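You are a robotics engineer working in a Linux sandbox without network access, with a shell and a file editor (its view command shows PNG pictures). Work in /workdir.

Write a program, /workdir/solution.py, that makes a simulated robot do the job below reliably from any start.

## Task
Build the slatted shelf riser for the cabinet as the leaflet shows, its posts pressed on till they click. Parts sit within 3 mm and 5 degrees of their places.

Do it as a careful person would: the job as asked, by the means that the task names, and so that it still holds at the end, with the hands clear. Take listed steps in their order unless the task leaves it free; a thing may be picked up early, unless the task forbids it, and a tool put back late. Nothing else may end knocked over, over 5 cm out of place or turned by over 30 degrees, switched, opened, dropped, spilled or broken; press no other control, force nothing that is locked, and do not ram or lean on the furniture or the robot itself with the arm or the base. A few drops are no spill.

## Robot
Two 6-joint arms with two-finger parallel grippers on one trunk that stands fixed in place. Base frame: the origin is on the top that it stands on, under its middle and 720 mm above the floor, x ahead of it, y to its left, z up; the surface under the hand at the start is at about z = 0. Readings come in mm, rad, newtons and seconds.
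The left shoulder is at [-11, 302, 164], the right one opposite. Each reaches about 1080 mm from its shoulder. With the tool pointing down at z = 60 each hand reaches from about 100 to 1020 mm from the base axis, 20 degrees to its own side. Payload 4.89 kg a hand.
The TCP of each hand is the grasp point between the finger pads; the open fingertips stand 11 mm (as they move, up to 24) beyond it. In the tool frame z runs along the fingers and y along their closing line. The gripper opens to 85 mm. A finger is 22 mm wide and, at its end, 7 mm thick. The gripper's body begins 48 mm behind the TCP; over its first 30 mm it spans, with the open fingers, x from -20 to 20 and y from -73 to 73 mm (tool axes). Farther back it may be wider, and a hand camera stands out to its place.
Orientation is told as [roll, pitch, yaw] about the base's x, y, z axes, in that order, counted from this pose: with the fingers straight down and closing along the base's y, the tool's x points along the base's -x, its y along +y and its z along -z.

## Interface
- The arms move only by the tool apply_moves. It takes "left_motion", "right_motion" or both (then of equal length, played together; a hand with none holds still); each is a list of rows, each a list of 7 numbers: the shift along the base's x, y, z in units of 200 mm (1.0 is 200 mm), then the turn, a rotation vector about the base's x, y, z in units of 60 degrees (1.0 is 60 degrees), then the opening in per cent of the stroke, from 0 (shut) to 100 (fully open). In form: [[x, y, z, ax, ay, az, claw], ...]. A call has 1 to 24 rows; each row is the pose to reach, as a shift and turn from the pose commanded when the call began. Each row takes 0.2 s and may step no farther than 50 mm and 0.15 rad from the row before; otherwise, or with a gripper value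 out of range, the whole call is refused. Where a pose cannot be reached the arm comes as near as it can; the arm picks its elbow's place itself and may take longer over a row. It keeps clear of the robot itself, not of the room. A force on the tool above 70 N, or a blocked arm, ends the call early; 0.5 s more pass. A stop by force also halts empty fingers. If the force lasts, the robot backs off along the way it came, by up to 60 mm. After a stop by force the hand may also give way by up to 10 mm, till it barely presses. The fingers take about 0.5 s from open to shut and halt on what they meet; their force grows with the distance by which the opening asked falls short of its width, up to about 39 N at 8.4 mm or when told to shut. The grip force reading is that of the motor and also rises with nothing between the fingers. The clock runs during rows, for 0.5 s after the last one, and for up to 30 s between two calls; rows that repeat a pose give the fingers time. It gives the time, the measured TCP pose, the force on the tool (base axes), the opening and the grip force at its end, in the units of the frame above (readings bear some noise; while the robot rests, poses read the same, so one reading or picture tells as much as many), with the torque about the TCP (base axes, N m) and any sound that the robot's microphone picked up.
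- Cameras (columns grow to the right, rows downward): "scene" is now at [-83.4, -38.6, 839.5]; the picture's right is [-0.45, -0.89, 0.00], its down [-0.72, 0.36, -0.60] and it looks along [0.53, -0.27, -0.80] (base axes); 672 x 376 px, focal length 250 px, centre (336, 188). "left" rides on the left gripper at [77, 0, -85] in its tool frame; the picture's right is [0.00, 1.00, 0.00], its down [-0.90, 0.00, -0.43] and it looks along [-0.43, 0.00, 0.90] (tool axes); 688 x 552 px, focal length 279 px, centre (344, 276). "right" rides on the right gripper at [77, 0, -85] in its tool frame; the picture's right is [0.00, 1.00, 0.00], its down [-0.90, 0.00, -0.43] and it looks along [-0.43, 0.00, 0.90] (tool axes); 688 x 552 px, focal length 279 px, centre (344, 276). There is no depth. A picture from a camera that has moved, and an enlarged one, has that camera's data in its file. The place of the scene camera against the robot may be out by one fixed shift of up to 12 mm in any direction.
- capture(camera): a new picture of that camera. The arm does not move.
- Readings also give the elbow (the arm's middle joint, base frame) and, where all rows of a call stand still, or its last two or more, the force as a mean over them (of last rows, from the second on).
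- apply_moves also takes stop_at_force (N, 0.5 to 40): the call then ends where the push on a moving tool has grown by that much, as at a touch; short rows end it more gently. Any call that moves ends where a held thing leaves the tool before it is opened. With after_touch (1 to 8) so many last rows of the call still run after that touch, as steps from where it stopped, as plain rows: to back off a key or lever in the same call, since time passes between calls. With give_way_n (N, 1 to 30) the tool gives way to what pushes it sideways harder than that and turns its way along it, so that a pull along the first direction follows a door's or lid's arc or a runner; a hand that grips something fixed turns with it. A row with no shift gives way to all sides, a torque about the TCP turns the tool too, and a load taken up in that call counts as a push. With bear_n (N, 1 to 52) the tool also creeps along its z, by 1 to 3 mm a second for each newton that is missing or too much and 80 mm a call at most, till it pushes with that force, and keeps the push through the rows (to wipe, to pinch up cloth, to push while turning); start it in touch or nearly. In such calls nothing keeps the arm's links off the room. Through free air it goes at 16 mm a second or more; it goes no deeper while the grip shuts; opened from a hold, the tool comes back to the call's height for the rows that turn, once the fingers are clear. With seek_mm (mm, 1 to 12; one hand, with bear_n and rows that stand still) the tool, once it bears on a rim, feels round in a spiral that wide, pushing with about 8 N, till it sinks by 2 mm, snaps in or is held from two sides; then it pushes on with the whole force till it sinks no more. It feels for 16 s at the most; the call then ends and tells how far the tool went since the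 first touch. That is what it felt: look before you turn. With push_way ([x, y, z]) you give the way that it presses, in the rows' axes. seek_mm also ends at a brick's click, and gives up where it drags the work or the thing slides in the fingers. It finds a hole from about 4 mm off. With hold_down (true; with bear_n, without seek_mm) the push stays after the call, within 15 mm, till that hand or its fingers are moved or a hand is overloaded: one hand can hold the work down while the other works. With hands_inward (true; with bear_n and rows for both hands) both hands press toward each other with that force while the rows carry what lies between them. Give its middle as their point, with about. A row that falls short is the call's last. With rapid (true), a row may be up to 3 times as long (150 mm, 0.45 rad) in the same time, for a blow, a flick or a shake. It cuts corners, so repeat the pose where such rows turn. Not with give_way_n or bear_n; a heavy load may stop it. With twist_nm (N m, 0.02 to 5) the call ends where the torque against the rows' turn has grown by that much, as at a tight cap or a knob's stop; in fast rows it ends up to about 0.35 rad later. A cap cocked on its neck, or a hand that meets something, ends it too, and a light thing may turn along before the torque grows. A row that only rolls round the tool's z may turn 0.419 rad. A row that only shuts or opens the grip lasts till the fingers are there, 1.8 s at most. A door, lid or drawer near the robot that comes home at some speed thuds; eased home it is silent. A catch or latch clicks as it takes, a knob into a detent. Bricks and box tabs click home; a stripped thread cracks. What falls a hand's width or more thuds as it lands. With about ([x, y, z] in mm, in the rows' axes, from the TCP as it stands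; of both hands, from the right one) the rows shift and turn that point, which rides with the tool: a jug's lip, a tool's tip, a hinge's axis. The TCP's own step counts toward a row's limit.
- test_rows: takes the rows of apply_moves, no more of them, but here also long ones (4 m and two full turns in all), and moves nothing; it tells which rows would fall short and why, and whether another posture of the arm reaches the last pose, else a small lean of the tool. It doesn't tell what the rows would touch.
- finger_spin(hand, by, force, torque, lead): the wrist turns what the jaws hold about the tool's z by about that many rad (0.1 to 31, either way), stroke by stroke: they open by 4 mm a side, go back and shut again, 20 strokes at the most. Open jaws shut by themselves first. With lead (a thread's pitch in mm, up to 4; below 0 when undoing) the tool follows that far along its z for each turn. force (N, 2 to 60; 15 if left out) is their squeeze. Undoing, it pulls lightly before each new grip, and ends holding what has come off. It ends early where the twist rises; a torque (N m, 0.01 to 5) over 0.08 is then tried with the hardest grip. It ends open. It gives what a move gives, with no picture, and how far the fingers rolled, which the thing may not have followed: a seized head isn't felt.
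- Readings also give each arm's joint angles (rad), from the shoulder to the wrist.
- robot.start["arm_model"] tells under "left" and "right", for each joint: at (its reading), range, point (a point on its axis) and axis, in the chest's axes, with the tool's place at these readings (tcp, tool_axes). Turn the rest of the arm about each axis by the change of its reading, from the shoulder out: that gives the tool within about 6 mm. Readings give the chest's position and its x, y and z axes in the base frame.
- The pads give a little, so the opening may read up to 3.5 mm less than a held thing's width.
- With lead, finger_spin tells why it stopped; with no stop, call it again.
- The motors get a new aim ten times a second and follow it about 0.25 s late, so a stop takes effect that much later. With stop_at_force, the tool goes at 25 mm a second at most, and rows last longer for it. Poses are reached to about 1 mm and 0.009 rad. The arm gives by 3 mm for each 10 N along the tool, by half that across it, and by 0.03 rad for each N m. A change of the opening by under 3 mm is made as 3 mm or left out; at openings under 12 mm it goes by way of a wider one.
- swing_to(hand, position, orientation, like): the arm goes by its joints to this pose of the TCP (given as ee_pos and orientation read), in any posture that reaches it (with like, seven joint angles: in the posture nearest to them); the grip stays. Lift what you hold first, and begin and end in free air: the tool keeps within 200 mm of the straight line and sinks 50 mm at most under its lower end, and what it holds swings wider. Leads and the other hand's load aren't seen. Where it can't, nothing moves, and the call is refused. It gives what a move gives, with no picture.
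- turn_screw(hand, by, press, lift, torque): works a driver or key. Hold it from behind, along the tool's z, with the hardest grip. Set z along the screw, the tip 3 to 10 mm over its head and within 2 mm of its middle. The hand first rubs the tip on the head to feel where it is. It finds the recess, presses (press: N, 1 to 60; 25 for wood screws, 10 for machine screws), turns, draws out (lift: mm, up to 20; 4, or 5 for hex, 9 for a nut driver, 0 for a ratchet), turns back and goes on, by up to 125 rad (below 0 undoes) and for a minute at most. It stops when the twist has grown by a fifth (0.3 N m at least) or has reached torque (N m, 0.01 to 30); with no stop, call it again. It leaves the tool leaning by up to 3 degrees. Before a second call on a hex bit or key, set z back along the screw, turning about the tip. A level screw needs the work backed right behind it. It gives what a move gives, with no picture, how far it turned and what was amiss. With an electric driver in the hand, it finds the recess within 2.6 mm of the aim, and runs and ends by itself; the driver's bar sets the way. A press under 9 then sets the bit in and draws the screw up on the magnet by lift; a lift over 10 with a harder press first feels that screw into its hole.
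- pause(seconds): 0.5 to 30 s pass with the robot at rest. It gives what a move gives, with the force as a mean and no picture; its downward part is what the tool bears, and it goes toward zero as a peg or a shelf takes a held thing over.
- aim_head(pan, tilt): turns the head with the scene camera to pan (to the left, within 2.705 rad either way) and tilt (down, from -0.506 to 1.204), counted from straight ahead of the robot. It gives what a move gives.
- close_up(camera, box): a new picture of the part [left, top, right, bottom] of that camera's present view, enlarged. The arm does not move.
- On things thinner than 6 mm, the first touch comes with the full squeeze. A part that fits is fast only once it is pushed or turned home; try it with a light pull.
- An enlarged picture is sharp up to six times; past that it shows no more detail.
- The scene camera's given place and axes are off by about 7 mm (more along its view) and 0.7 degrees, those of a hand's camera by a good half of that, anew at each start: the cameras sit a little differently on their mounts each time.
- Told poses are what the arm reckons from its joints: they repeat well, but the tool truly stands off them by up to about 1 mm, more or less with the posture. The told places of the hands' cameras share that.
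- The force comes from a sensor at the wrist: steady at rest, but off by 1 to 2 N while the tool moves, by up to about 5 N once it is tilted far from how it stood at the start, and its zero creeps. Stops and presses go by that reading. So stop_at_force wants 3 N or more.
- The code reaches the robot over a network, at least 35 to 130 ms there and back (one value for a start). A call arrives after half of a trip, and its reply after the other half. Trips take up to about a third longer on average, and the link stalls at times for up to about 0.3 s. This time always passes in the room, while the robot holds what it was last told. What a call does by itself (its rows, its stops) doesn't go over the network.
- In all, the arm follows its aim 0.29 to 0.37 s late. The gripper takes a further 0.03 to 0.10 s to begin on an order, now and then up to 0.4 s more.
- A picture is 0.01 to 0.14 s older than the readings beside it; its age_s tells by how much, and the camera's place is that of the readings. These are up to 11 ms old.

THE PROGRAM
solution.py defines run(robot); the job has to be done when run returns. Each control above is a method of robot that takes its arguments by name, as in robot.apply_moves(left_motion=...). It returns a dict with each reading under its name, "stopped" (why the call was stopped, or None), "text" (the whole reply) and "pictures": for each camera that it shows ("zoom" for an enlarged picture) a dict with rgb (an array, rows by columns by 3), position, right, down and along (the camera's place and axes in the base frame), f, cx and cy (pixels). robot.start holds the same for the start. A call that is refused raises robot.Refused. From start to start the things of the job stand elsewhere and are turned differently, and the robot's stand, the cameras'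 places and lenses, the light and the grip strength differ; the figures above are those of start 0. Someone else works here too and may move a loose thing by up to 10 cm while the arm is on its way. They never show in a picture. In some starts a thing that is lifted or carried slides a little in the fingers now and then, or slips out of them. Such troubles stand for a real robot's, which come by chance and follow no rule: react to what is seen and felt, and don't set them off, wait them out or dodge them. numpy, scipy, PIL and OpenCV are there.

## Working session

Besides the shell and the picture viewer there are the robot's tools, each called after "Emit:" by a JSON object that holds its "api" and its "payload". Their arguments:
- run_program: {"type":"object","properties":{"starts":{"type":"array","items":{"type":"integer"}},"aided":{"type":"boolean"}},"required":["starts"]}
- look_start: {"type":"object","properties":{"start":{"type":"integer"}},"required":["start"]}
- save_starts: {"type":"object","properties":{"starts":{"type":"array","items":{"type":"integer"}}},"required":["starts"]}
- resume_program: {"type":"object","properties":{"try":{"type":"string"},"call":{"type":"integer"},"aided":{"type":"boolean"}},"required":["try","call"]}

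Start 0 reads:
time_s: 0.0
left_ee_pos: [559.3, -38.7, 305.2]
left_orientation: [0.0, 0.0, 0.0]
left_contact_force: [0.0, 0.0, 0.0]
left_wrist_torque: [0.0, 0.0, 0.0]
left_finger_gap: 85.2
left_finger_force: 0.1
left_joint angles: [0.543, 0.419, 0.0, 1.166, 1.585, 1.571, 0.543]
left_elbow: [204.0, 325.0, 552.1]
right_ee_pos: [207.6, -914.2, 249.8]
right_orientation: [0.0, 0.0, 0.0]
right_contact_force: [0.0, 0.0, 0.0]
right_wrist_torque: [0.0, 0.0, 0.0]
right_finger_gap: 85.2
right_finger_force: 0.0
right_joint angles: [-1.543, 0.044, 0.0, 1.777, 1.82, 1.571, -1.543]
right_elbow: [67.1, -437.9, 589.0]
chest position: [0.1, -0.1, 164.1]
chest axes: [[1.0, 0.0, 0.0], [0.0, 1.0, 0.0], [0.0, 0.0, 1.0]]
head pan, tilt: [-0.466, 0.932]
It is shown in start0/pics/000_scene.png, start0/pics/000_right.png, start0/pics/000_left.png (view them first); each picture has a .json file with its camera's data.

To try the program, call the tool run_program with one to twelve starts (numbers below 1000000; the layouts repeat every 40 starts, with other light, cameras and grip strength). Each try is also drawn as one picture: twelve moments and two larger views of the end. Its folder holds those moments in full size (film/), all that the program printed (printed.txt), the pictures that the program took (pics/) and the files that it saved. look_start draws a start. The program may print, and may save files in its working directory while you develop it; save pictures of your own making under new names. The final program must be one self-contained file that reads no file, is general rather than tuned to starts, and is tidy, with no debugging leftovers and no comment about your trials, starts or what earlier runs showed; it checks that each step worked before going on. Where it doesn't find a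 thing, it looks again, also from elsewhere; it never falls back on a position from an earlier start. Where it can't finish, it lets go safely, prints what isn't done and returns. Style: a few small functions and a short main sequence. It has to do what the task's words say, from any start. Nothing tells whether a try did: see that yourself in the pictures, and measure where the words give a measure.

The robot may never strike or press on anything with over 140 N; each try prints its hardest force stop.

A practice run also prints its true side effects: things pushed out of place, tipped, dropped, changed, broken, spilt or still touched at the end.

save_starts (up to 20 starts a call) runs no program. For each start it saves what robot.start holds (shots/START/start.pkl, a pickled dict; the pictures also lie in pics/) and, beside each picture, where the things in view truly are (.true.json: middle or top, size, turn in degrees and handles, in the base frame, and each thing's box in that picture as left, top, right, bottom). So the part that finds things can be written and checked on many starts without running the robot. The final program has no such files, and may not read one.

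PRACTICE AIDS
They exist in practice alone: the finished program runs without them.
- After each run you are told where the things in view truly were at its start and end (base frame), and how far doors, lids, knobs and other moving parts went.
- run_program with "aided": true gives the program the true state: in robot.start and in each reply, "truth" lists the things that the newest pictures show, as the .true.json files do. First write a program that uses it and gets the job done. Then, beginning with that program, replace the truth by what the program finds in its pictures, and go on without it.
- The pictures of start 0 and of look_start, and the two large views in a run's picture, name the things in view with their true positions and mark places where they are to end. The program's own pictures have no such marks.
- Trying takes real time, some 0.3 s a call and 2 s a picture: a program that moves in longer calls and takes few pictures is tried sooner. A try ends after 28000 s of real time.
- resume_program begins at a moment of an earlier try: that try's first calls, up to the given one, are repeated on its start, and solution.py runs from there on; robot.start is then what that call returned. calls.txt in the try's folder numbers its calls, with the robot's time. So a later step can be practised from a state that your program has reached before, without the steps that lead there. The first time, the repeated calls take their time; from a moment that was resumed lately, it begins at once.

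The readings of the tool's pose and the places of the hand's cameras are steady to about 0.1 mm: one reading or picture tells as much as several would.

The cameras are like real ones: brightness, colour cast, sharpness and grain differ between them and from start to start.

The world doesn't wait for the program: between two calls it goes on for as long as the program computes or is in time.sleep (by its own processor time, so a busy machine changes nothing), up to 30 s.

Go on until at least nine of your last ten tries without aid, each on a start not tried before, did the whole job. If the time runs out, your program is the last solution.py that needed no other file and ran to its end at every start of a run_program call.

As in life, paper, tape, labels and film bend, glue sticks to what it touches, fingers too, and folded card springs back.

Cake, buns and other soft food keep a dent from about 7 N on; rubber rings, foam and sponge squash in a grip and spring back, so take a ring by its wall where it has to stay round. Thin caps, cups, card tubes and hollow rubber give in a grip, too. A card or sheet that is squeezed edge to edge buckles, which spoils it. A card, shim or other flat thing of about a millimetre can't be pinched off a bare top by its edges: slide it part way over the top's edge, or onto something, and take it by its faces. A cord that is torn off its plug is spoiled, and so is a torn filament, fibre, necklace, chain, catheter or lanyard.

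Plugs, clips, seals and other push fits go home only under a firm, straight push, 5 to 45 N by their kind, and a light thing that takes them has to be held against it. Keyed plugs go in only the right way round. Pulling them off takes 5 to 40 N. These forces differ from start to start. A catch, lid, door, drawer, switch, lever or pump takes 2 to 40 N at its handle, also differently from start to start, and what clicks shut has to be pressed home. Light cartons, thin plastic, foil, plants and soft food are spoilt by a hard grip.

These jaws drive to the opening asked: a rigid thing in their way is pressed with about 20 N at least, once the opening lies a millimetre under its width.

```bash
cd /workdir; ls -laR . | head -50; cat start0/pics/*.json
```

```text
.:
total 16
drwxr-xr-x  4 agent agent 4096 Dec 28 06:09 .
drwxr-xr-x 22 root  root  4096 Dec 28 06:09 ..
drwxr-xr-x  2 agent agent 4096 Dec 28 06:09 pics
drwxr-xr-x  3 agent agent 4096 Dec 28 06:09 start0

./pics:
total 8
drwxr-xr-x 2 agent agent 4096 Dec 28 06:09 .
drwxr-xr-x 4 agent agent 4096 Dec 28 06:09 ..

./start0:
total 12
drwxr-xr-x 3 agent agent 4096 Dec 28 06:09 .
drwxr-xr-x 4 agent agent 4096 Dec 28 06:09 ..
drwxr-xr-x 2 agent agent 4096 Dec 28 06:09 pics

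./start0/pics:
total 1444
drwxr-xr-x 2 agent agent   4096 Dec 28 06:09 .
drwxr-xr-x 3 agent agent   4096 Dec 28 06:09 ..
-rw-r--r-- 1 agent agent    190 Jan  1  1970 000_left.json
-rw-r--r-- 1 agent agent 567835 Jan  1  1970 000_left.png
-rw-r--r-- 1 agent agent    192 Jan  1  1970 000_right.json
-rw-r--r-- 1 agent agent 463326 Jan  1  1970 000_right.png
-rw-r--r-- 1 agent agent    196 Jan  1  1970 000_scene.json
-rw-r--r-- 1 agent agent 419531 Jan  1  1970 000_scene.png
{"position": [483.0, -38.5, 389.2], "right": [-0.0001, 1.0, 0.0003], "down": [0.9028, -0.0, 0.4301], "along": [0.4301, 0.0003, -0.9028], "f": 278.9, "cx": 344.0, "cy": 276.0, "age_s": 0.034}{"position": [130.3, -914.2, 334.1], "right": [0.0002, 1.0, -0.0], "down": [0.9027, -0.0002, 0.4301], "along": [0.4301, -0.0001, -0.9027], "f": 278.9, "cx": 344.0, "cy": 276.0, "age_s": 0.031}{"position": [-83.4, -38.6, 839.5], "right": [-0.4493, -0.8934, 0.0], "down": [-0.7168, 0.3605, -0.5968], "along": [0.5332, -0.2682, -0.8024], "f": 249.6, "cx": 336.0, "cy": 188.0, "age_s": 0.031}
```

View /workdir/start0/pics/000_scene.png

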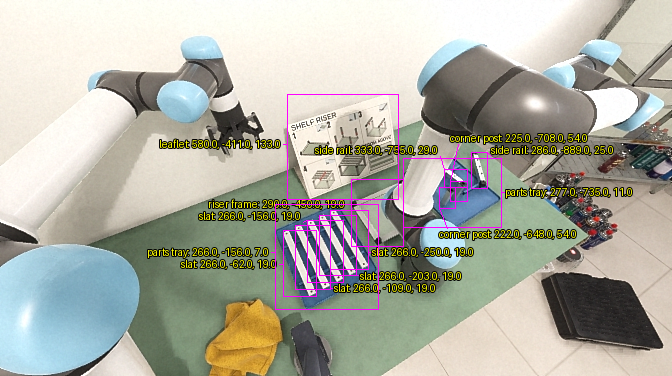

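View /workdir/start0/pics/000_left.png

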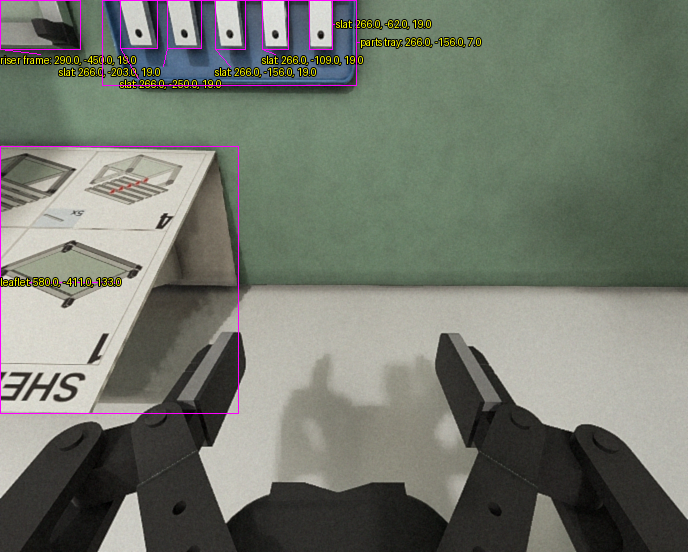

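View /workdir/start0/pics/000_right.png

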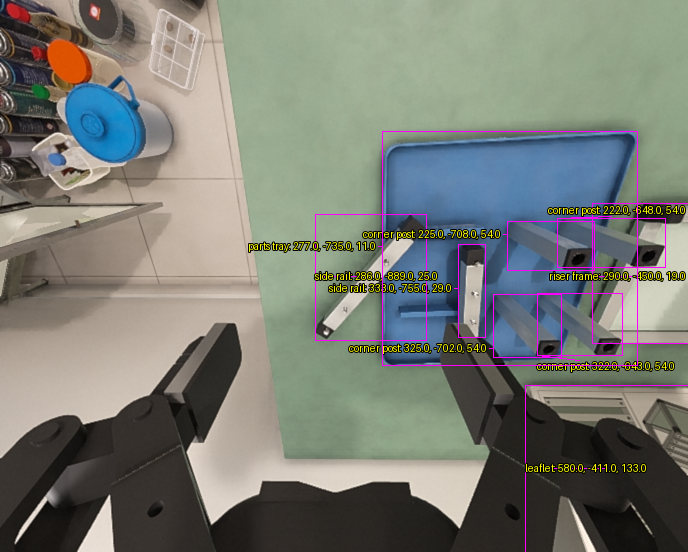

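Emit:
{"api": "save_starts", "payload": {"starts": [0,1,2,3,4,5,6,7,8,9,10,11,12,13,14,15,16,17,18,19]}}

```text
shots/0: start.pkl, pics/000_scene.true.json, pics/000_right.true.json, pics/000_left.true.json
shots/1: start.pkl, pics/000_scene.true.json, pics/000_right.true.json, pics/000_left.true.json
shots/2: start.pkl, pics/000_scene.true.json, pics/000_right.true.json, pics/000_left.true.json
shots/3: start.pkl, pics/000_scene.true.json, pics/000_right.true.json, pics/000_left.true.json
shots/4: start.pkl, pics/000_scene.true.json, pics/000_right.true.json, pics/000_left.true.json
shots/5: start.pkl, pics/000_scene.true.json, pics/000_right.true.json, pics/000_left.true.json
shots/6: start.pkl, pics/000_scene.true.json, pics/000_right.true.json, pics/000_left.true.json
shots/7: start.pkl, pics/000_scene.true.json, pics/000_right.true.json, pics/000_left.true.json
shots/8: start.pkl, pics/000_scene.true.json, pics/000_right.true.json, pics/000_left.true.json
shots/9: start.pkl, pics/000_scene.true.json, pics/000_right.true.json, pics/000_left.true.json
shots/10: start.pkl, pics/000_scene.true.json, pics/000_right.true.json, pics/000_left.true.json
shots/11: start.pkl, pics/000_scene.true.json, pics/000_right.true.json, pics/000_left.true.json
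shots/12: start.pkl, pics/000_scene.true.json, pics/000_right.true.json, pics/000_left.true.json
shots/13: start.pkl, pics/000_scene.true.json, pics/000_right.true.json, pics/000_left.true.json
shots/14: start.pkl, pics/000_scene.true.json, pics/000_right.true.json, pics/000_left.true.json
shots/15: start.pkl, pics/000_scene.true.json, pics/000_right.true.json, pics/000_left.true.json
shots/16: start.pkl, pics/000_scene.true.json, pics/000_right.true.json, pics/000_left.true.json
shots/17: start.pkl, pics/000_scene.true.json, pics/000_right.true.json, pics/000_left.true.json
shots/18: start.pkl, pics/000_scene.true.json, pics/000_right.true.json, pics/000_left.true.json
shots/19: start.pkl, pics/000_scene.true.json, pics/000_right.true.json, pics/000_left.true.json
```

```bash
cd /workdir; nproc; free -g; python3 -c "
import sys,numpy,scipy,cv2,PIL;print(sys.version,numpy.__version__,scipy.__version__,cv2.__version__,PIL.__version__)"; pip list 2>/dev/null | head -50
```

```text
2
               total        used        free      shared  buff/cache   available
Mem:               3           0           3           0           0           3
Swap:              0           0           0
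3.13.15 (main, Aug  5 2026, 12:25:43) [GCC 15.3.0] 2.3.5 1.16.1 4.12.0 12.3.0
```

Emit:
{"api": "save_starts", "payload": {"starts": [20,21,22,23,24,25,26,27,28,29,30,31,32,33,34,35,36,37,38,39]}}

```text
shots/20: start.pkl, pics/000_scene.true.json, pics/000_right.true.json, pics/000_left.true.json
shots/21: start.pkl, pics/000_scene.true.json, pics/000_right.true.json, pics/000_left.true.json
shots/22: start.pkl, pics/000_scene.true.json, pics/000_right.true.json, pics/000_left.true.json
shots/23: start.pkl, pics/000_scene.true.json, pics/000_right.true.json, pics/000_left.true.json
shots/24: start.pkl, pics/000_scene.true.json, pics/000_right.true.json, pics/000_left.true.json
shots/25: start.pkl, pics/000_scene.true.json, pics/000_right.true.json, pics/000_left.true.json
shots/26: start.pkl, pics/000_scene.true.json, pics/000_right.true.json, pics/000_left.true.json
shots/27: start.pkl, pics/000_scene.true.json, pics/000_right.true.json, pics/000_left.true.json
shots/28: start.pkl, pics/000_scene.true.json, pics/000_right.true.json, pics/000_left.true.json
shots/29: start.pkl, pics/000_scene.true.json, pics/000_right.true.json, pics/000_left.true.json
shots/30: start.pkl, pics/000_scene.true.json, pics/000_right.true.json, pics/000_left.true.json
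shots/31: start.pkl, pics/000_scene.true.json, pics/000_right.true.json, pics/000_left.true.json
shots/32: start.pkl, pics/000_scene.true.json, pics/000_right.true.json, pics/000_left.true.json
shots/33: start.pkl, pics/000_scene.true.json, pics/000_right.true.json, pics/000_left.true.json
shots/34: start.pkl, pics/000_scene.true.json, pics/000_right.true.json, pics/000_left.true.json
shots/35: start.pkl, pics/000_scene.true.json, pics/000_right.true.json, pics/000_left.true.json
shots/36: start.pkl, pics/000_scene.true.json, pics/000_right.true.json, pics/000_left.true.json
shots/37: start.pkl, pics/000_scene.true.json, pics/000_right.true.json, pics/000_left.true.json
shots/38: start.pkl, pics/000_scene.true.json, pics/000_right.true.json, pics/000_left.true.json
shots/39: start.pkl, pics/000_scene.true.json, pics/000_right.true.json, pics/000_left.true.json
```

```bash
cd /workdir; ls -R shots/0; cat shots/0/pics/000_scene.true.json; echo; cat shots/0/pics/000_right.true.json; python3 -c "
import pickle
s=pickle.load(open('shots/0/start.pkl','rb'))
for k,v in s.items():
    if k!='pictures': print(k,':',v)
print({k:{a:(b if a!='rgb' else b.shape) for a,b in v.items()} for k,v in s['pictures'].items()})
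"
```

```text
shots/0:
pics
start.pkl

shots/0/pics:
000_left.json
000_left.png
000_left.true.json
000_right.json
000_right.png
000_right.true.json
000_scene.json
000_scene.png
000_scene.true.json
{"time_s": 0.0, "things": [{"name": "riser frame", "centre": [290.0, -450.0, 19.0], "size": [240.0, 190.0, 37.0], "yaw": -90.0, "tilt": 0, "foot_top_z": [0.0, 37.0], "box": [351, 179, 403, 246]}, {"name": "side rail", "centre": [333.0, -755.0, 29.0], "size": [19.0, 190.0, 43.0], "yaw": 98.0, "tilt": 0, "foot_top_z": [7.0, 50.0], "box": [444, 169, 467, 187]}, {"name": "side rail", "centre": [286.0, -889.0, 25.0], "size": [19.0, 190.0, 43.0], "yaw": 54.0, "tilt": 4, "foot_top_z": [-1.0, 51.0], "box": [471, 152, 487, 188]}, {"name": "slat", "centre": [266.0, -62.0, 19.0], "size": [240.0, 22.0, 10.0], "yaw": 0.0, "tilt": 0, "foot_top_z": [14.0, 24.0], "box": [283, 230, 316, 296]}, {"name": "slat", "centre": [266.0, -109.0, 19.0], "size": [240.0, 22.0, 10.0], "yaw": 0.0, "tilt": 0, "foot_top_z": [14.0, 24.0], "box": [295, 225, 330, 289]}, {"name": "slat", "centre": [266.0, -156.0, 19.0], "size": [240.0, 22.0, 10.0], "yaw": 0.0, "tilt": 0, "foot_top_z": [14.0, 24.0], "box": [307, 220, 343, 282]}, {"name": "slat", "centre": [266.0, -203.0, 19.0], "size": [240.0, 22.0, 10.0], "yaw": 0.0, "tilt": 0, "foot_top_z": [14.0, 24.0], "box": [319, 215, 356, 275]}, {"name": "slat", "centre": [266.0, -250.0, 19.0], "size": [240.0, 22.0, 10.0], "yaw": 0.0, "tilt": 0, "foot_top_z": [14.0, 24.0], "box": [330, 210, 368, 269]}, {"name": "corner post", "centre": [222.0, -648.0, 54.0], "size": [19.0, 19.0, 100.0], "yaw": -87.0, "tilt": 0, "foot_top_z": [4.0, 104.0], "box": [439, 187, 455, 208]}, {"name": "corner post", "centre": [225.0, -708.0, 54.0], "size": [19.0, 19.0, 100.0], "yaw": -87.0, "tilt":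 0, "foot_top_z": [4.0, 104.0], "box": [450, 181, 467, 201]}, {"name": "corner post", "centre": [322.0, -643.0, 54.0], "size": [19.0, 19.0, 100.0], "yaw": -87.0, "tilt": 0, "foot_top_z": [4.0, 104.0]}, {"name": "corner post", "centre": [325.0, -702.0, 54.0], "size": [19.0, 19.0, 100.0], "yaw": -87.0, "tilt": 0, "foot_top_z": [4.0, 104.0]}, {"name": "parts tray", "centre": [277.0, -735.0, 11.0], "size": [260.0, 300.0, 22.0], "yaw": -87.0, "tilt": 0, "foot_top_z": [0.0, 22.0], "box": [403, 158, 501, 227]}, {"name": "leaflet", "centre": [580.0, -411.0, 133.0], "size": [420.0, 193.0, 265.0], "yaw": -91.0, "tilt": 0, "foot_top_z": [0.0, 265.0], "box": [287, 94, 398, 199]}, {"name": "parts tray", "centre": [266.0, -156.0, 7.0], "size": [260.0, 300.0, 14.0], "yaw": -90.0, "tilt": 0, "foot_top_z": [0.0, 14.0], "box": [275, 204, 378, 309]}]}
{"time_s": 0.0, "things": [{"name": "riser frame", "centre": [290.0, -450.0, 19.0], "size": [240.0, 190.0, 37.0], "yaw": -90.0, "tilt": 0, "foot_top_z": [0.0, 37.0], "box": [592, 203, 688, 343]}, {"name": "side rail", "centre": [333.0, -755.0, 29.0], "size": [19.0, 190.0, 43.0], "yaw": 98.0, "tilt": 0, "foot_top_z": [7.0, 50.0], "box": [458, 244, 485, 337]}, {"name": "side rail", "centre": [286.0, -889.0, 25.0], "size": [19.0, 190.0, 43.0], "yaw": 54.0, "tilt": 4, "foot_top_z": [-1.0, 51.0], "box": [315, 214, 426, 340]}, {"name": "slat", "centre": [266.0, -62.0, 19.0], "size": [240.0, 22.0, 10.0], "yaw": 0.0, "tilt": 0, "foot_top_z": [14.0, 24.0]}, {"name": "slat", "centre": [266.0, -109.0, 19.0], "size": [240.0, 22.0, 10.0], "yaw": 0.0, "tilt": 0, "foot_top_z": [14.0, 24.0]}, {"name": "slat", "centre": [266.0, -156.0, 19.0], "size": [240.0, 22.0, 10.0], "yaw": 0.0, "tilt": 0, "foot_top_z": [14.0, 24.0]}, {"name": "slat", "centre": [266.0, -203.0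, 19.0], "size": [240.0, 22.0, 10.0], "yaw": 0.0, "tilt": 0, "foot_top_z": [14.0, 24.0]}, {"name": "slat", "centre": [266.0, -250.0, 19.0], "size": [240.0, 22.0, 10.0], "yaw": 0.0, "tilt": 0, "foot_top_z": [14.0, 24.0]}, {"name": "corner post", "centre": [222.0, -648.0, 54.0], "size": [19.0, 19.0, 100.0], "yaw": -87.0, "tilt": 0, "foot_top_z": [4.0, 104.0], "box": [557, 218, 665, 267]}, {"name": "corner post", "centre": [225.0, -708.0, 54.0], "size": [19.0, 19.0, 100.0], "yaw": -87.0, "tilt": 0, "foot_top_z": [4.0, 104.0], "box": [507, 221, 594, 270]}, {"name": "corner post", "centre": [322.0, -643.0, 54.0], "size": [19.0, 19.0, 100.0], "yaw": -87.0, "tilt": 0, "foot_top_z": [4.0, 104.0], "box": [537, 293, 622, 355]}, {"name": "corner post", "centre": [325.0, -702.0, 54.0], "size": [19.0, 19.0, 100.0], "yaw": -87.0, "tilt": 0, "foot_top_z": [4.0, 104.0], "box": [493, 294, 561, 357]}, {"name": "parts tray", "centre": [277.0, -735.0, 11.0], "size": [260.0, 300.0, 22.0], "yaw": -87.0, "tilt": 0, "foot_top_z": [0.0, 22.0], "box": [382, 131, 637, 365]}, {"name": "leaflet", "centre": [580.0, -411.0, 133.0], "size": [420.0, 193.0, 265.0], "yaw": -91.0, "tilt": 0, "foot_top_z": [0.0, 265.0], "box": [525, 385, 688, 552]}, {"name": "parts tray", "centre": [266.0, -156.0, 7.0], "size": [260.0, 300.0, 14.0], "yaw": -90.0, "tilt": 0, "foot_top_z": [0.0, 14.0]}]}stopped : None
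text : time_s: 0.0
left_ee_pos: [559.3, -38.7, 305.2]
left_orientation: [0.0, 0.0, 0.0]
left_contact_force: [0.0, 0.0, 0.0]
left_wrist_torque: [0.0, 0.0, 0.0]
left_finger_gap: 85.2
left_finger_force: 0.1
left_joint angles: [0.543, 0.419, 0.0, 1.166, 1.585, 1.571, 0.543]
left_elbow: [204.0, 325.0, 552.1]
right_ee_pos: [207.6, -914.2, 249.8]
right_orientation: [0.0, 0.0, 0.0]
right_contact_force: [0.0, 0.0, 0.0]
right_wrist_torque: [0.0, 0.0, 0.0]
right_finger_gap: 85.2
right_finger_force: 0.0
right_joint angles: [-1.543, 0.044, 0.0, 1.777, 1.82, 1.571, -1.543]
right_elbow: [67.1, -437.9, 589.0]
chest position: [0.1, -0.1, 164.1]
chest axes: [[1.0, 0.0, 0.0], [0.0, 1.0, 0.0], [0.0, 0.0, 1.0]]
head pan, tilt: [-0.466, 0.932]
time_s : 0.0
left_ee_pos : [559.3, -38.7, 305.2]
left_orientation : [0.0, 0.0, 0.0]
left_contact_force : [0.0, 0.0, 0.0]
left_wrist_torque : [0.0, 0.0, 0.0]
left_finger_gap : 85.2
left_finger_force : 0.1
left_joint angles : [0.543, 0.419, 0.0, 1.166, 1.585, 1.571, 0.543]
left_elbow : [204.0, 325.0, 552.1]
right_ee_pos : [207.6, -914.2, 249.8]
right_orientation : [0.0, 0.0, 0.0]
right_contact_force : [0.0, 0.0, 0.0]
right_wrist_torque : [0.0, 0.0, 0.0]
right_finger_gap : 85.2
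right_finger_force : 0.0
right_joint angles : [-1.543, 0.044, 0.0, 1.777, 1.82, 1.571, -1.543]
right_elbow : [67.1, -437.9, 589.0]
chest position : [0.1, -0.1, 164.1]
chest axes : [[1.0, 0.0, 0.0], [0.0, 1.0, 0.0], [0.0, 0.0, 1.0]]
head pan, tilt : [-0.466, 0.932]
arm_model : {'left': {'at': [0.54367, 0.41853, 0.0, 1.16588, 1.58424, 1.5708, 0.54367], 'range': [[-2.96706, 2.96706], [-1.65806, 1.95477], [0.0, 0.0], [0.03491, 2.86234], [-1.15192, 4.76475], [-2.96706, 2.96706], [-3.05433, 3.05433]], 'point': [[60.0, 420.0, 0.0], [-11.4, 301.9, 0.0], [-11.4, 301.9, 0.0], [204.2, 324.7, 388.4], [539.7, 121.9, 383.0], [474.0, 13.2, 383.0], [559.5, -38.5, 283.0]], 'axis': [[0.0, 0.0, -1.0], [0.5172, 0.8559, 0.0], [0.0, 0.0, 0.0], [0.5172, 0.8559, 0.0], [-0.5172, -0.8559, 0.0], [0.8559, -0.5172, -0.0002], [0.0002, -0.0001, 1.0]], 'slides': [False, False, False, False, False, False, False], 'tcp': [559.5, -38.5, 140.9], 'tool_axes': [[-1.0, -0.0001, 0.0002], [-0.0001, 1.0, 0.0001], [-0.0002, 0.0001, -1.0]]}, 'right': {'at': [-1.54322, 0.04294, 0.0, 1.77727, 1.8202, 1.57097, -1.54305], 'range': [[-2.96706, 2.96706], [-1.65806, 1.95477], [0.0, 0.0], [0.03491, 2.86234], [-1.15192, 4.76475], [-2.96706, 2.96706], [-3.05433, 3.05433]], 'point': [[60.0, -420.0, 0.0], [197.9, -416.2, 0.0], [197.9, -416.2, 0.0], [67.5, -438.0, 424.6], [77.9, -817.8, 327.9], [204.9, -814.3, 327.9], [207.6, -914.2, 227.9]], 'axis': [[0.0, 0.0, 1.0], [0.9996, 0.0275, 0.0], [0.0, 0.0, 0.0], [0.9996, 0.0275, 0.0], [-0.9996, -0.0275, 0.0], [-0.0275, 0.9996, 0.0], [-0.0001, 0.0, -1.0]], 'slides': [False, False, False, False, False, False, False], 'tcp': [207.6, -914.2, 85.8], 'tool_axes': [[-1.0, 0.0002, 0.0001], [0.0002, 1.0, 0.0], [-0.0001, 0.0, -1.0]]}}
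{'scene': {'position': array([-83.4, -38.6, 839.5]), 'right': array([-0.4493, -0.8934,  0.    ]), 'down': array([-0.7168,  0.3605, -0.5968]), 'along': array([ 0.5332, -0.2682, -0.8024]), 'f': 249.6, 'cx': 336.0, 'cy': 188.0, 'age_s': 0.031, 'rgb': (376, 672, 3)}, 'right': {'position': array([ 130.3, -914.2,  334.1]), 'right': array([ 2.e-04,  1.e+00, -0.e+00]), 'down': array([ 9.027e-01, -2.000e-04,  4.301e-01]), 'along': array([ 4.301e-01, -1.000e-04, -9.027e-01]), 'f': 278.9, 'cx': 344.0, 'cy': 276.0, 'age_s': 0.031, 'rgb': (552, 688, 3)}, 'left': {'position': array([483. , -38.5, 389.2]), 'right': array([-1.e-04,  1.e+00,  3.e-04]), 'down': array([ 0.9028, -0.    ,  0.4301]), 'along': array([ 4.301e-01,  3.000e-04, -9.028e-01]), 'f': 278.9, 'cx': 344.0, 'cy': 276.0, 'age_s': 0.034, 'rgb': (552, 688, 3)}}
```

```bash
cd /workdir; cat > tools_sum.py <<'E'
import json,pickle,glob
for i in range(40):
    s=pickle.load(open(f'shots/{i}/start.pkl','rb'))
    T={}
    for c in ('scene','left','right'):
        for t in json.load(open(f'shots/{i}/pics/000_{c}.true.json'))['things']:
            T[(t['name'],tuple(t['centre']))]=t
    print('==',i,'L',s['left_ee_pos'],s['left_orientation'],'R',s['right_ee_pos'],s['right_orientation'],'head',s['head pan, tilt'],s['chest position'])
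    for n in sorted(set(k[0] for k in T)):
        l=[t for k,t in T.items() if k[0]==n]
        print('   ',n,len(l),[ (*[int(x) for x in t['centre']],int(t['yaw']),t['tilt']) for t in l], set(tuple(int(x) for x in t['size']) for t in l))
E
python3 tools_sum.py | head -150
```

```text
== 0 L [559.3, -38.7, 305.2] [0.0, 0.0, 0.0] R [207.6, -914.2, 249.8] [0.0, 0.0, 0.0] head [-0.466, 0.932] [0.1, -0.1, 164.1]
    corner post 4 [(222, -648, 54, -87, 0), (225, -708, 54, -87, 0), (322, -643, 54, -87, 0), (325, -702, 54, -87, 0)] {(19, 19, 100)}
    leaflet 1 [(580, -411, 133, -91, 0)] {(420, 193, 265)}
    parts tray 2 [(277, -735, 11, -87, 0), (266, -156, 7, -90, 0)] {(260, 300, 22), (260, 300, 14)}
    riser frame 1 [(290, -450, 19, -90, 0)] {(240, 190, 37)}
    side rail 2 [(333, -755, 29, 98, 0), (286, -889, 25, 54, 4)] {(19, 190, 43)}
    slat 5 [(266, -62, 19, 0, 0), (266, -109, 19, 0, 0), (266, -156, 19, 0, 0), (266, -203, 19, 0, 0), (266, -250, 19, 0, 0)] {(240, 22, 10)}Traceback (most recent call last):
  File "/workdir/tools_sum.py", line 8, in <module>
    print('==',i,'L',s['left_ee_pos'],s['left_orientation'],'R',s['right_ee_pos'],s['right_orientation'],'head',s['head pan, tilt'],s['chest position'])
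                                                                                                                ~^^^^^^^^^^^^^^^^^^
KeyError: 'head pan, tilt'
```

```bash
cd /workdir; python3 -c "
from PIL import Image
for k in range(2):
    W=Image.new('RGB',(672*3,376*4))
    for i in range(12):
        W.paste(Image.open(f'shots/{k*12+i}/pics/000_scene.png'),((i%3)*672,(i//3)*376))
    W.save(f'/tmp/m{k}.png')
"
```

```text
(no output)
```

View /tmp/m0.png

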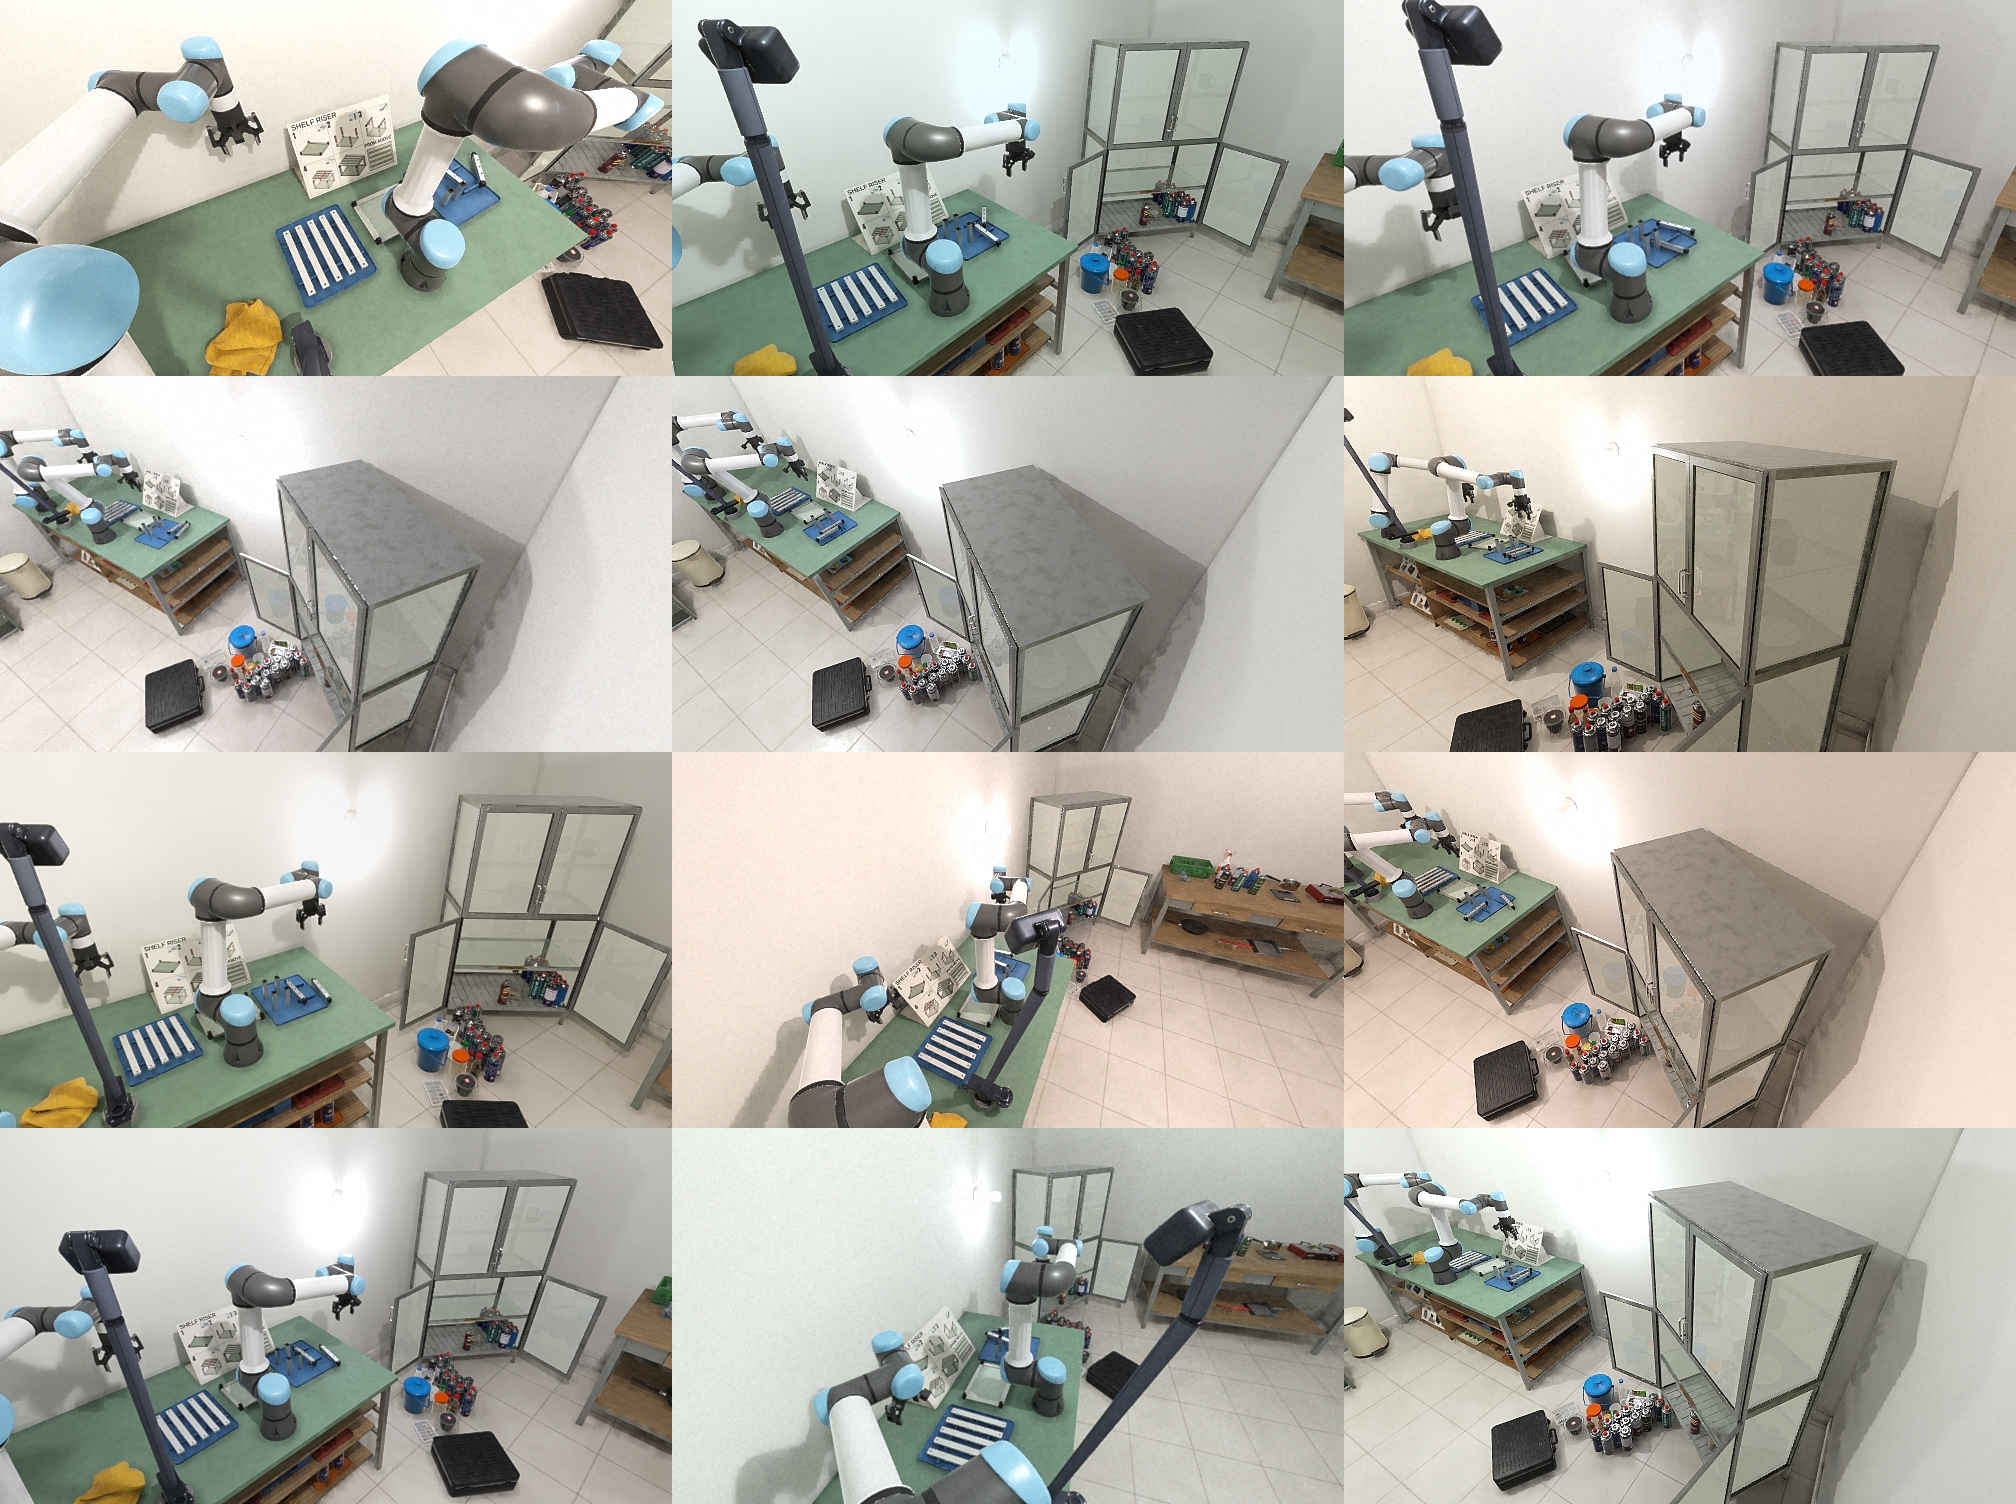

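```bash
cd /workdir; sed -i "s/s\['head pan, tilt'\]/s.get('head pan, tilt')/" tools_sum.py; python3 tools_sum.py > /tmp/sum.txt; grep '==' /tmp/sum.txt; for n in 'riser frame' 'leaflet' ; do grep "$n" /tmp/sum.txt; done
```

```text
== 0 L [559.3, -38.7, 305.2] [0.0, 0.0, 0.0] R [207.6, -914.2, 249.8] [0.0, 0.0, 0.0] head [-0.466, 0.932] [0.1, -0.1, 164.1]
== 1 L [467.4, -84.1, 307.3] [0.0, 0.0, 0.0] R [207.8, -914.9, 313.3] [-0.002, 0.002, 0.0] head None [-0.1, 0.2, 164.2]
== 2 L [387.0, -36.4, 322.7] [0.0, 0.0, 0.0] R [350.8, -888.8, 331.3] [0.0, 0.0, 0.0] head None [-0.1, -0.0, 163.9]
    riser frame 1 [(290, -450, 19, -90, 0)] {(240, 190, 37)}
    riser frame 1 [(332, -472, 19, -3, 0)] {(240, 190, 37)}
    riser frame 1 [(356, -463, 19, -8, 0)] {(240, 190, 37)}
    leaflet 1 [(580, -411, 133, -91, 0)] {(420, 193, 265)}Traceback (most recent call last):
  File "/workdir/tools_sum.py", line 11, in <module>
    print('   ',n,len(l),[ (*[int(x) for x in t['centre']],int(t['yaw']),t['tilt']) for t in l], set(tuple(int(x) for x in t['size']) for t in l))
                                                               ~^^^^^^^
KeyError: 'yaw'
```

```bash
cd /workdir; for n in 'side rail' 'parts tray' ; do grep "$n" /tmp/sum.txt | sed 's/{.*//' ; done; grep 'post' /tmp/sum.txt | head -14;  grep 'slat' /tmp/sum.txt | head -10; grep -v -E '==|post|slat|side rail|parts tray|riser frame|leaflet' /tmp/sum.txt | head; sed 's/.*{/{/' /tmp/sum.txt | grep '^{' | sort | uniq -c
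```

```text
    side rail 2 [(333, -755, 29, 98, 0), (286, -889, 25, 54, 4)] 
    side rail 2 [(259, -768, 27, -92, 4), (387, -866, 24, -131, 1)] 
    side rail 2 [(223, -745, 21, 111, 66), (308, -859, 25, 115, 3)] 
    parts tray 2 [(277, -735, 11, -87, 0), (266, -156, 7, -90, 0)] 
    parts tray 2 [(304, -188, 7, -94, 0), (340, -730, 11, -90, 0)] 
    parts tray 2 [(324, -156, 7, -90, 0), (314, -734, 11, -86, 0)] 
    corner post 4 [(222, -648, 54, -87, 0), (225, -708, 54, -87, 0), (322, -643, 54, -87, 0), (325, -702, 54, -87, 0)] {(19, 19, 100)}
    corner post 4 [(290, -640, 54, -90, 0), (290, -700, 54, -90, 0), (390, -640, 54, -90, 0), (390, -700, 54, -90, 0)] {(19, 19, 100)}
    corner post 4 [(257, -648, 54, -86, 0), (262, -704, 55, -89, 5), (357, -641, 54, -86, 0), (361, -701, 54, -86, 0)] {(19, 19, 100)}
    slat 5 [(266, -62, 19, 0, 0), (266, -109, 19, 0, 0), (266, -156, 19, 0, 0), (266, -203, 19, 0, 0), (266, -250, 19, 0, 0)] {(240, 22, 10)}
    slat 5 [(311, -94, 19, -4, 0), (307, -141, 19, -4, 0), (304, -188, 19, -4, 0), (300, -235, 19, -4, 0), (296, -281, 19, -4, 0)] {(240, 22, 10)}
    slat 5 [(324, -62, 19, 0, 0), (324, -109, 19, 0, 0), (324, -156, 19, 0, 0), (324, -203, 19, 0, 0), (324, -250, 19, 0, 0)] {(240, 22, 10)}
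      3 {(19, 19, 100)}
      3 {(19, 190, 43)}
      3 {(240, 190, 37)}
      3 {(240, 22, 10)}
      3 {(260, 300, 22), (260, 300, 14)}
      1 {(420, 193, 265)}
```

```bash
cd /workdir; cat > tools_sum.py <<'E'
import json,pickle,glob
for i in range(40):
    s=pickle.load(open(f'shots/{i}/start.pkl','rb'))
    T={}
    for c in ('scene','left','right'):
        for t in json.load(open(f'shots/{i}/pics/000_{c}.true.json'))['things']:
            k=(t['name'],tuple(t.get('centre',t.get('top',[0,0,0]))))
            if k not in T or 'yaw' in t: T[k]=t
    print('==',i,'L',s['left_ee_pos'],'R',s['right_ee_pos'],'head',s.get('head pan, tilt'),s['pictures']['scene']['position'].round(), s['arm_model']['right']['point'][0], s['arm_model']['left']['point'][0])
    for n in sorted(set(k[0] for k in T)):
        l=[t for k,t in T.items() if k[0]==n]
        print('   ',i,n,len(l),[ ((*[int(x) for x in t['centre']],int(t['yaw']),t['tilt']) if 'yaw' in t else t) for t in l], set(tuple(int(x) for x in t.get('size',[])) for t in l))
E
python3 tools_sum.py > /tmp/sum.txt; grep '==' /tmp/sum.txt; for n in 'riser frame' 'leaflet' ; do grep "$n" /tmp/sum.txt| sed 's/ {(.*//'; done
```

```text
== 0 L [559.3, -38.7, 305.2] R [207.6, -914.2, 249.8] head [-0.466, 0.932] [-83. -39. 840.] [60.0, -420.0, 0.0] [60.0, 420.0, 0.0]
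== 1 L [467.4, -84.1, 307.3] R [207.8, -914.9, 313.3] head None [-761.   78.  935.] [60.0, -420.0, 0.0] [60.0, 420.0, 0.0]
== 2 L [387.0, -36.4, 322.7] R [350.8, -888.8, 331.3] head None [-752.  131.  907.] [60.0, -420.0, 0.0] [60.0, 420.0, 0.0]
== 3 L [385.8, -43.0, 322.4] R [398.3, -480.6, 266.9] head None [ -660. -2833.  1438.] [60.0, -420.0, 0.0] [60.0, 420.0, 0.0]
== 4 L [386.7, -38.0, 345.1] R [411.6, -454.7, 272.4] head None [ -506. -2857.  1548.] [60.0, -420.0, 0.0] [60.0, 420.0, 0.0]
== 5 L [474.9, -19.2, 246.3] R [349.0, -900.8, 274.9] head None [ -970. -2906.   878.] [60.0, -420.0, 0.0] [60.0, 420.0, 0.0]
== 6 L [474.6, -20.6, 247.7] R [350.4, -896.0, 299.2] head None [-1032.   -90.  1056.] [60.0, -420.0, 0.0] [60.0, 420.0, 0.0]
== 7 L [472.7, -41.5, 257.7] R [351.0, -887.0, 308.0] head None [-216.  331. 1143.] [60.0, -420.0, 0.0] [60.0, 420.0, 0.0]
== 8 L [472.9, -36.6, 278.7] R [427.1, -444.2, 256.8] head None [ -642. -2784.  1518.] [60.0, -420.0, 0.0] [60.0, 420.0, 0.0]
== 9 L [387.7, -24.0, 335.7] R [207.0, -923.1, 267.8] head None [-807.   40. 1069.] [60.0, -420.0, 0.0] [60.0, 420.0, 0.0]
== 10 L [471.5, -52.7, 259.2] R [207.4, -923.4, 331.9] head None [ 10. 384. 988.] [60.0, -420.0, 0.0] [60.0, 420.0, 0.0]
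== 11 L [387.5, -32.6, 328.8] R [350.1, -896.8, 315.4] head None [ -925. -2907.  1185.] [60.0, -420.0, 0.0] [60.0, 420.0, 0.0]
== 12 L [384.1, -56.1, 324.3] R [350.7, -889.0, 316.4] head None [ -925. -2910.  1080.] [60.0, -420.0, 0.0] [60.0, 420.0, 0.0]
== 13 L [560.6, -19.2, 301.3] R [350.1, -897.5, 283.2] head None [-1332.   119.  1086.] [60.0, -420.0, 0.0] [60.0, 420.0, 0.0]
== 14 L [474.4, -12.3, 277.0] R [208.1, -913.1, 276.8] head [-0.815, 0.923] [-101.  -63.  840.] [60.0, -420.0, 0.0] [60.0, 420.0, 0.0]
== 15 L [471.8, -53.1, 262.2] R [404.8, -472.4, 330.2] head None [-334.  414. 1609.] [60.0, -420.0, 0.0] [60.0, 420.0, 0.0]
== 16 L [561.0, -22.6, 329.2] R [414.7, -454.6, 256.2] head [-0.653, 0.981] [-95. -50. 835.] [60.0, -420.0, 0.0] [60.0, 420.0, 0.0]
== 17 L [558.8, -47.9, 311.5] R [208.1, -914.0, 282.0] head None [-648.  117. 1145.] [60.0, -420.0, 0.0] [60.0, 420.0, 0.0]
== 18 L [384.3, -60.0, 340.7] R [349.1, -904.3, 252.0] head None [-1185. -2884.  1528.] [60.0, -420.0, 0.0] [60.0, 420.0, 0.0]
== 19 L [559.9, -37.4, 319.8] R [207.7, -916.4, 261.2] head None [-270.  337.  960.] [60.0, -420.0, 0.0] [60.0, 420.0, 0.0]
== 20 L [472.8, -42.8, 249.5] R [353.1, -533.6, 314.7] head None [ -896. -2879.  1091.] [60.0, -420.0, 0.0] [60.0, 420.0, 0.0]
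== 21 L [471.6, -53.5, 254.0] R [350.3, -893.6, 333.7] head None [-950. -112. 1074.] [60.0, -420.0, 0.0] [60.0, 420.0, 0.0]
== 22 L [388.3, -7.6, 348.9] R [206.9, -922.9, 304.9] head None [-997. -129. 1133.] [60.0, -420.0, 0.0] [60.0, 420.0, 0.0]
== 23 L [559.9, -30.8, 323.1] R [207.2, -919.2, 331.0] head None [ -881. -2854.  1152.] [60.0, -420.0, 0.0] [60.0, 420.0, 0.0]
== 24 L [471.1, -60.5, 285.1] R [363.0, -507.6, 265.4] head None [-1055. -2856.   939.] [60.0, -420.0, 0.0] [60.0, 420.0, 0.0]
== 25 L [384.6, -52.6, 320.7] R [349.5, -899.8, 292.6] head None [-1040. -2986.   708.] [60.0, -420.0, 0.0] [60.0, 420.0, 0.0]
== 26 L [560.4, -27.2, 332.5] R [206.9, -925.2, 301.0] head [-0.81, 1.014] [-105.  -58.  833.] [60.0, -420.0, 0.0] [60.0, 420.0, 0.0]
== 27 L [473.4, -33.1, 291.7] R [350.2, -896.2, 291.6] head None [ -831. -2631.  1599.] [60.0, -420.0, 0.0] [60.0, 420.0, 0.0]
== 28 L [380.9, -77.0, 346.2] R [350.0, -897.0, 253.0] head None [-894. -219. 1310.] [60.0, -420.0, 0.0] [60.0, 420.0, 0.0]
== 29 L [474.5, -13.1, 242.9] R [371.9, -477.8, 337.5] head None [ -819. -2716.  1451.] [60.0, -420.0, 0.0] [60.0, 420.0, 0.0]
== 30 L [466.9, -85.7, 336.7] R [386.5, -511.8, 242.4] head None [-12. 364. 981.] [60.0, -420.0, 0.0] [60.0, 420.0, 0.0]
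== 31 L [384.5, -48.9, 339.0] R [207.2, -917.0, 317.4] head None [ -917. -2873.  1045.] [60.0, -420.0, 0.0] [60.0, 420.0, 0.0]
== 32 L [386.3, -41.9, 327.3] R [206.5, -926.7, 304.6] head None [-673.  161.  923.] [60.0, -420.0, 0.0] [60.0, 420.0, 0.0]
== 33 L [474.7, -10.4, 278.5] R [207.9, -912.9, 267.3] head None [-889. -202. 1383.] [60.0, -420.0, 0.0] [60.0, 420.0, 0.0]
== 34 L [384.9, -49.5, 320.3] R [207.7, -915.3, 265.7] head None [ -957. -2891.   911.] [60.0, -420.0, 0.0] [60.0, 420.0, 0.0]
== 35 L [474.8, -2.8, 275.6] R [377.1, -507.1, 274.3] head None [ -673. -2750.  1530.] [60.0, -420.0, 0.0] [60.0, 420.0, 0.0]
== 36 L [560.1, -13.8, 319.4] R [350.5, -891.0, 305.7] head None [-276.  371.  940.] [60.0, -420.0, 0.0] [60.0, 420.0, 0.0]
== 37 L [560.8, -15.4, 314.4] R [396.6, -535.7, 290.1] head None [-834.  137.  722.] [60.0, -420.0, 0.0] [60.0, 420.0, 0.0]
== 38 L [467.7, -76.4, 263.1] R [206.1, -926.8, 251.8] head [-0.646, 0.902] [-90. -53. 842.] [60.0, -420.0, 0.0] [60.0, 420.0, 0.0]
== 39 L [467.1, -85.9, 295.4] R [379.9, -471.1, 303.1] head None [-1118. -2716.   945.] [60.0, -420.0, 0.0] [60.0, 420.0, 0.0]
    0 riser frame 1 [(290, -450, 19, -90, 0)]
    1 riser frame 1 [(332, -472, 19, -3, 0)]
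    2 riser frame 1 [(356, -463, 19, -8, 0)]
    3 riser frame 1 [(336, -455, 19, -89, 0)]
    4 riser frame 1 [(336, -449, 19, -95, 0)]
    5 riser frame 1 [(354, -444, 19, -165, 0)]
    6 riser frame 1 [(290, -450, 19, -90, 0)]
    7 riser frame 1 [(236, -399, 19, -86, 0)]
    8 riser frame 1 [(340, -450, 19, -90, 0)]
    9 riser frame 1 [(330, -456, 19, -88, 0)]
    10 riser frame 1 [(340, -450, 19, -90, 0)]
    11 riser frame 1 [(338, -529, 19, -8, 0)]
    12 riser frame 1 [(340, -500, 19, -90, 0)]
    13 riser frame 1 [(290, -450, 19, -90, 0)]
    14 riser frame 1 [(340, -550, 19, -90, 0)]
    15 riser frame 1 [(340, -450, 19, -90, 0)]
    16 riser frame 1 [(337, -497, 19, -93, 0)]
    17 riser frame 1 [(340, -400, 19, -90, 0)]
    18 riser frame 1 [(304, -472, 19, 9, 0)]
    19 riser frame 1 [(349, -447, 19, -16, 0)]
    20 riser frame 1 [(340, -450, 19, -90, 0)]
    21 riser frame 1 [(385, -465, 19, -178, 0)]
    22 riser frame 1 [(331, -446, 19, -92, 0)]
    23 riser frame 1 [(339, -450, 19, -95, 0)]
    24 riser frame 1 [(339, -507, 19, -88, 0)]
    25 riser frame 1 [(340, -550, 19, -90, 0)]
    26 riser frame 1 [(332, -450, 19, -83, 0)]
    27 riser frame 1 [(293, -449, 19, 96, 0)]
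    28 riser frame 1 [(338, -448, 19, -91, 0)]
    29 riser frame 1 [(331, -454, 19, -89, 0)]
    30 riser frame 1 [(333, -438, 19, -89, 0)]
    31 riser frame 1 [(334, -454, 19, -85, 0)]
    32 riser frame 1 [(336, -455, 19, -90, 0)]
    33 riser frame 1 [(392, -441, 19, 93, 0)]
    34 riser frame 1 [(340, -450, 19, -90, 0)]
    35 riser frame 1 [(340, -450, 19, -90, 0)]
    36 riser frame 1 [(360, -394, 19, 178, 0)]
    37 riser frame 1 [(340, -450, 19, -90, 0)]
    38 riser frame 1 [(358, -453, 19, -99, 0)]
    39 riser frame 1 [(283, -406, 19, -97, 0)]
    0 leaflet 1 [(580, -411, 133, -91, 0)]
    3 leaflet 1 [(604, -437, 133, -89, 0)]
    4 leaflet 1 [(607, -510, 133, -85, 0)]
    6 leaflet 1 [(572, -418, 133, -87, 0)]
    7 leaflet 1 [(514, -376, 133, -91, 0)]
    8 leaflet 1 [(626, -408, 133, -88, 0)]
    11 leaflet 1 [(619, -627, 133, -90, 0)]
    15 leaflet 1 [(616, -505, 133, -86, 0)]
    16 leaflet 1 [(618, -516, 133, -89, 0)]
    17 leaflet 1 [(628, -275, 133, -91, 0)]
    19 leaflet 1 [(629, -411, 133, -92, 0)]
    20 leaflet 1 [(614, -385, 133, -87, 0)]
    24 leaflet 1 [(616, -507, 133, -93, 0)]
    29 leaflet 1 [(612, -529, 133, -86, 0)]
    30 leaflet 1 [(611, -453, 133, -92, 0)]
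    35 leaflet 1 [(620, -416, 133, -90, 0)]
    37 leaflet 1 [(628, -460, 133, -90, 0)]
    38 leaflet 1 [(610, -391, 133, -91, 0)]
    39 leaflet 1 [(558, -340, 133, -90, 0)]
```

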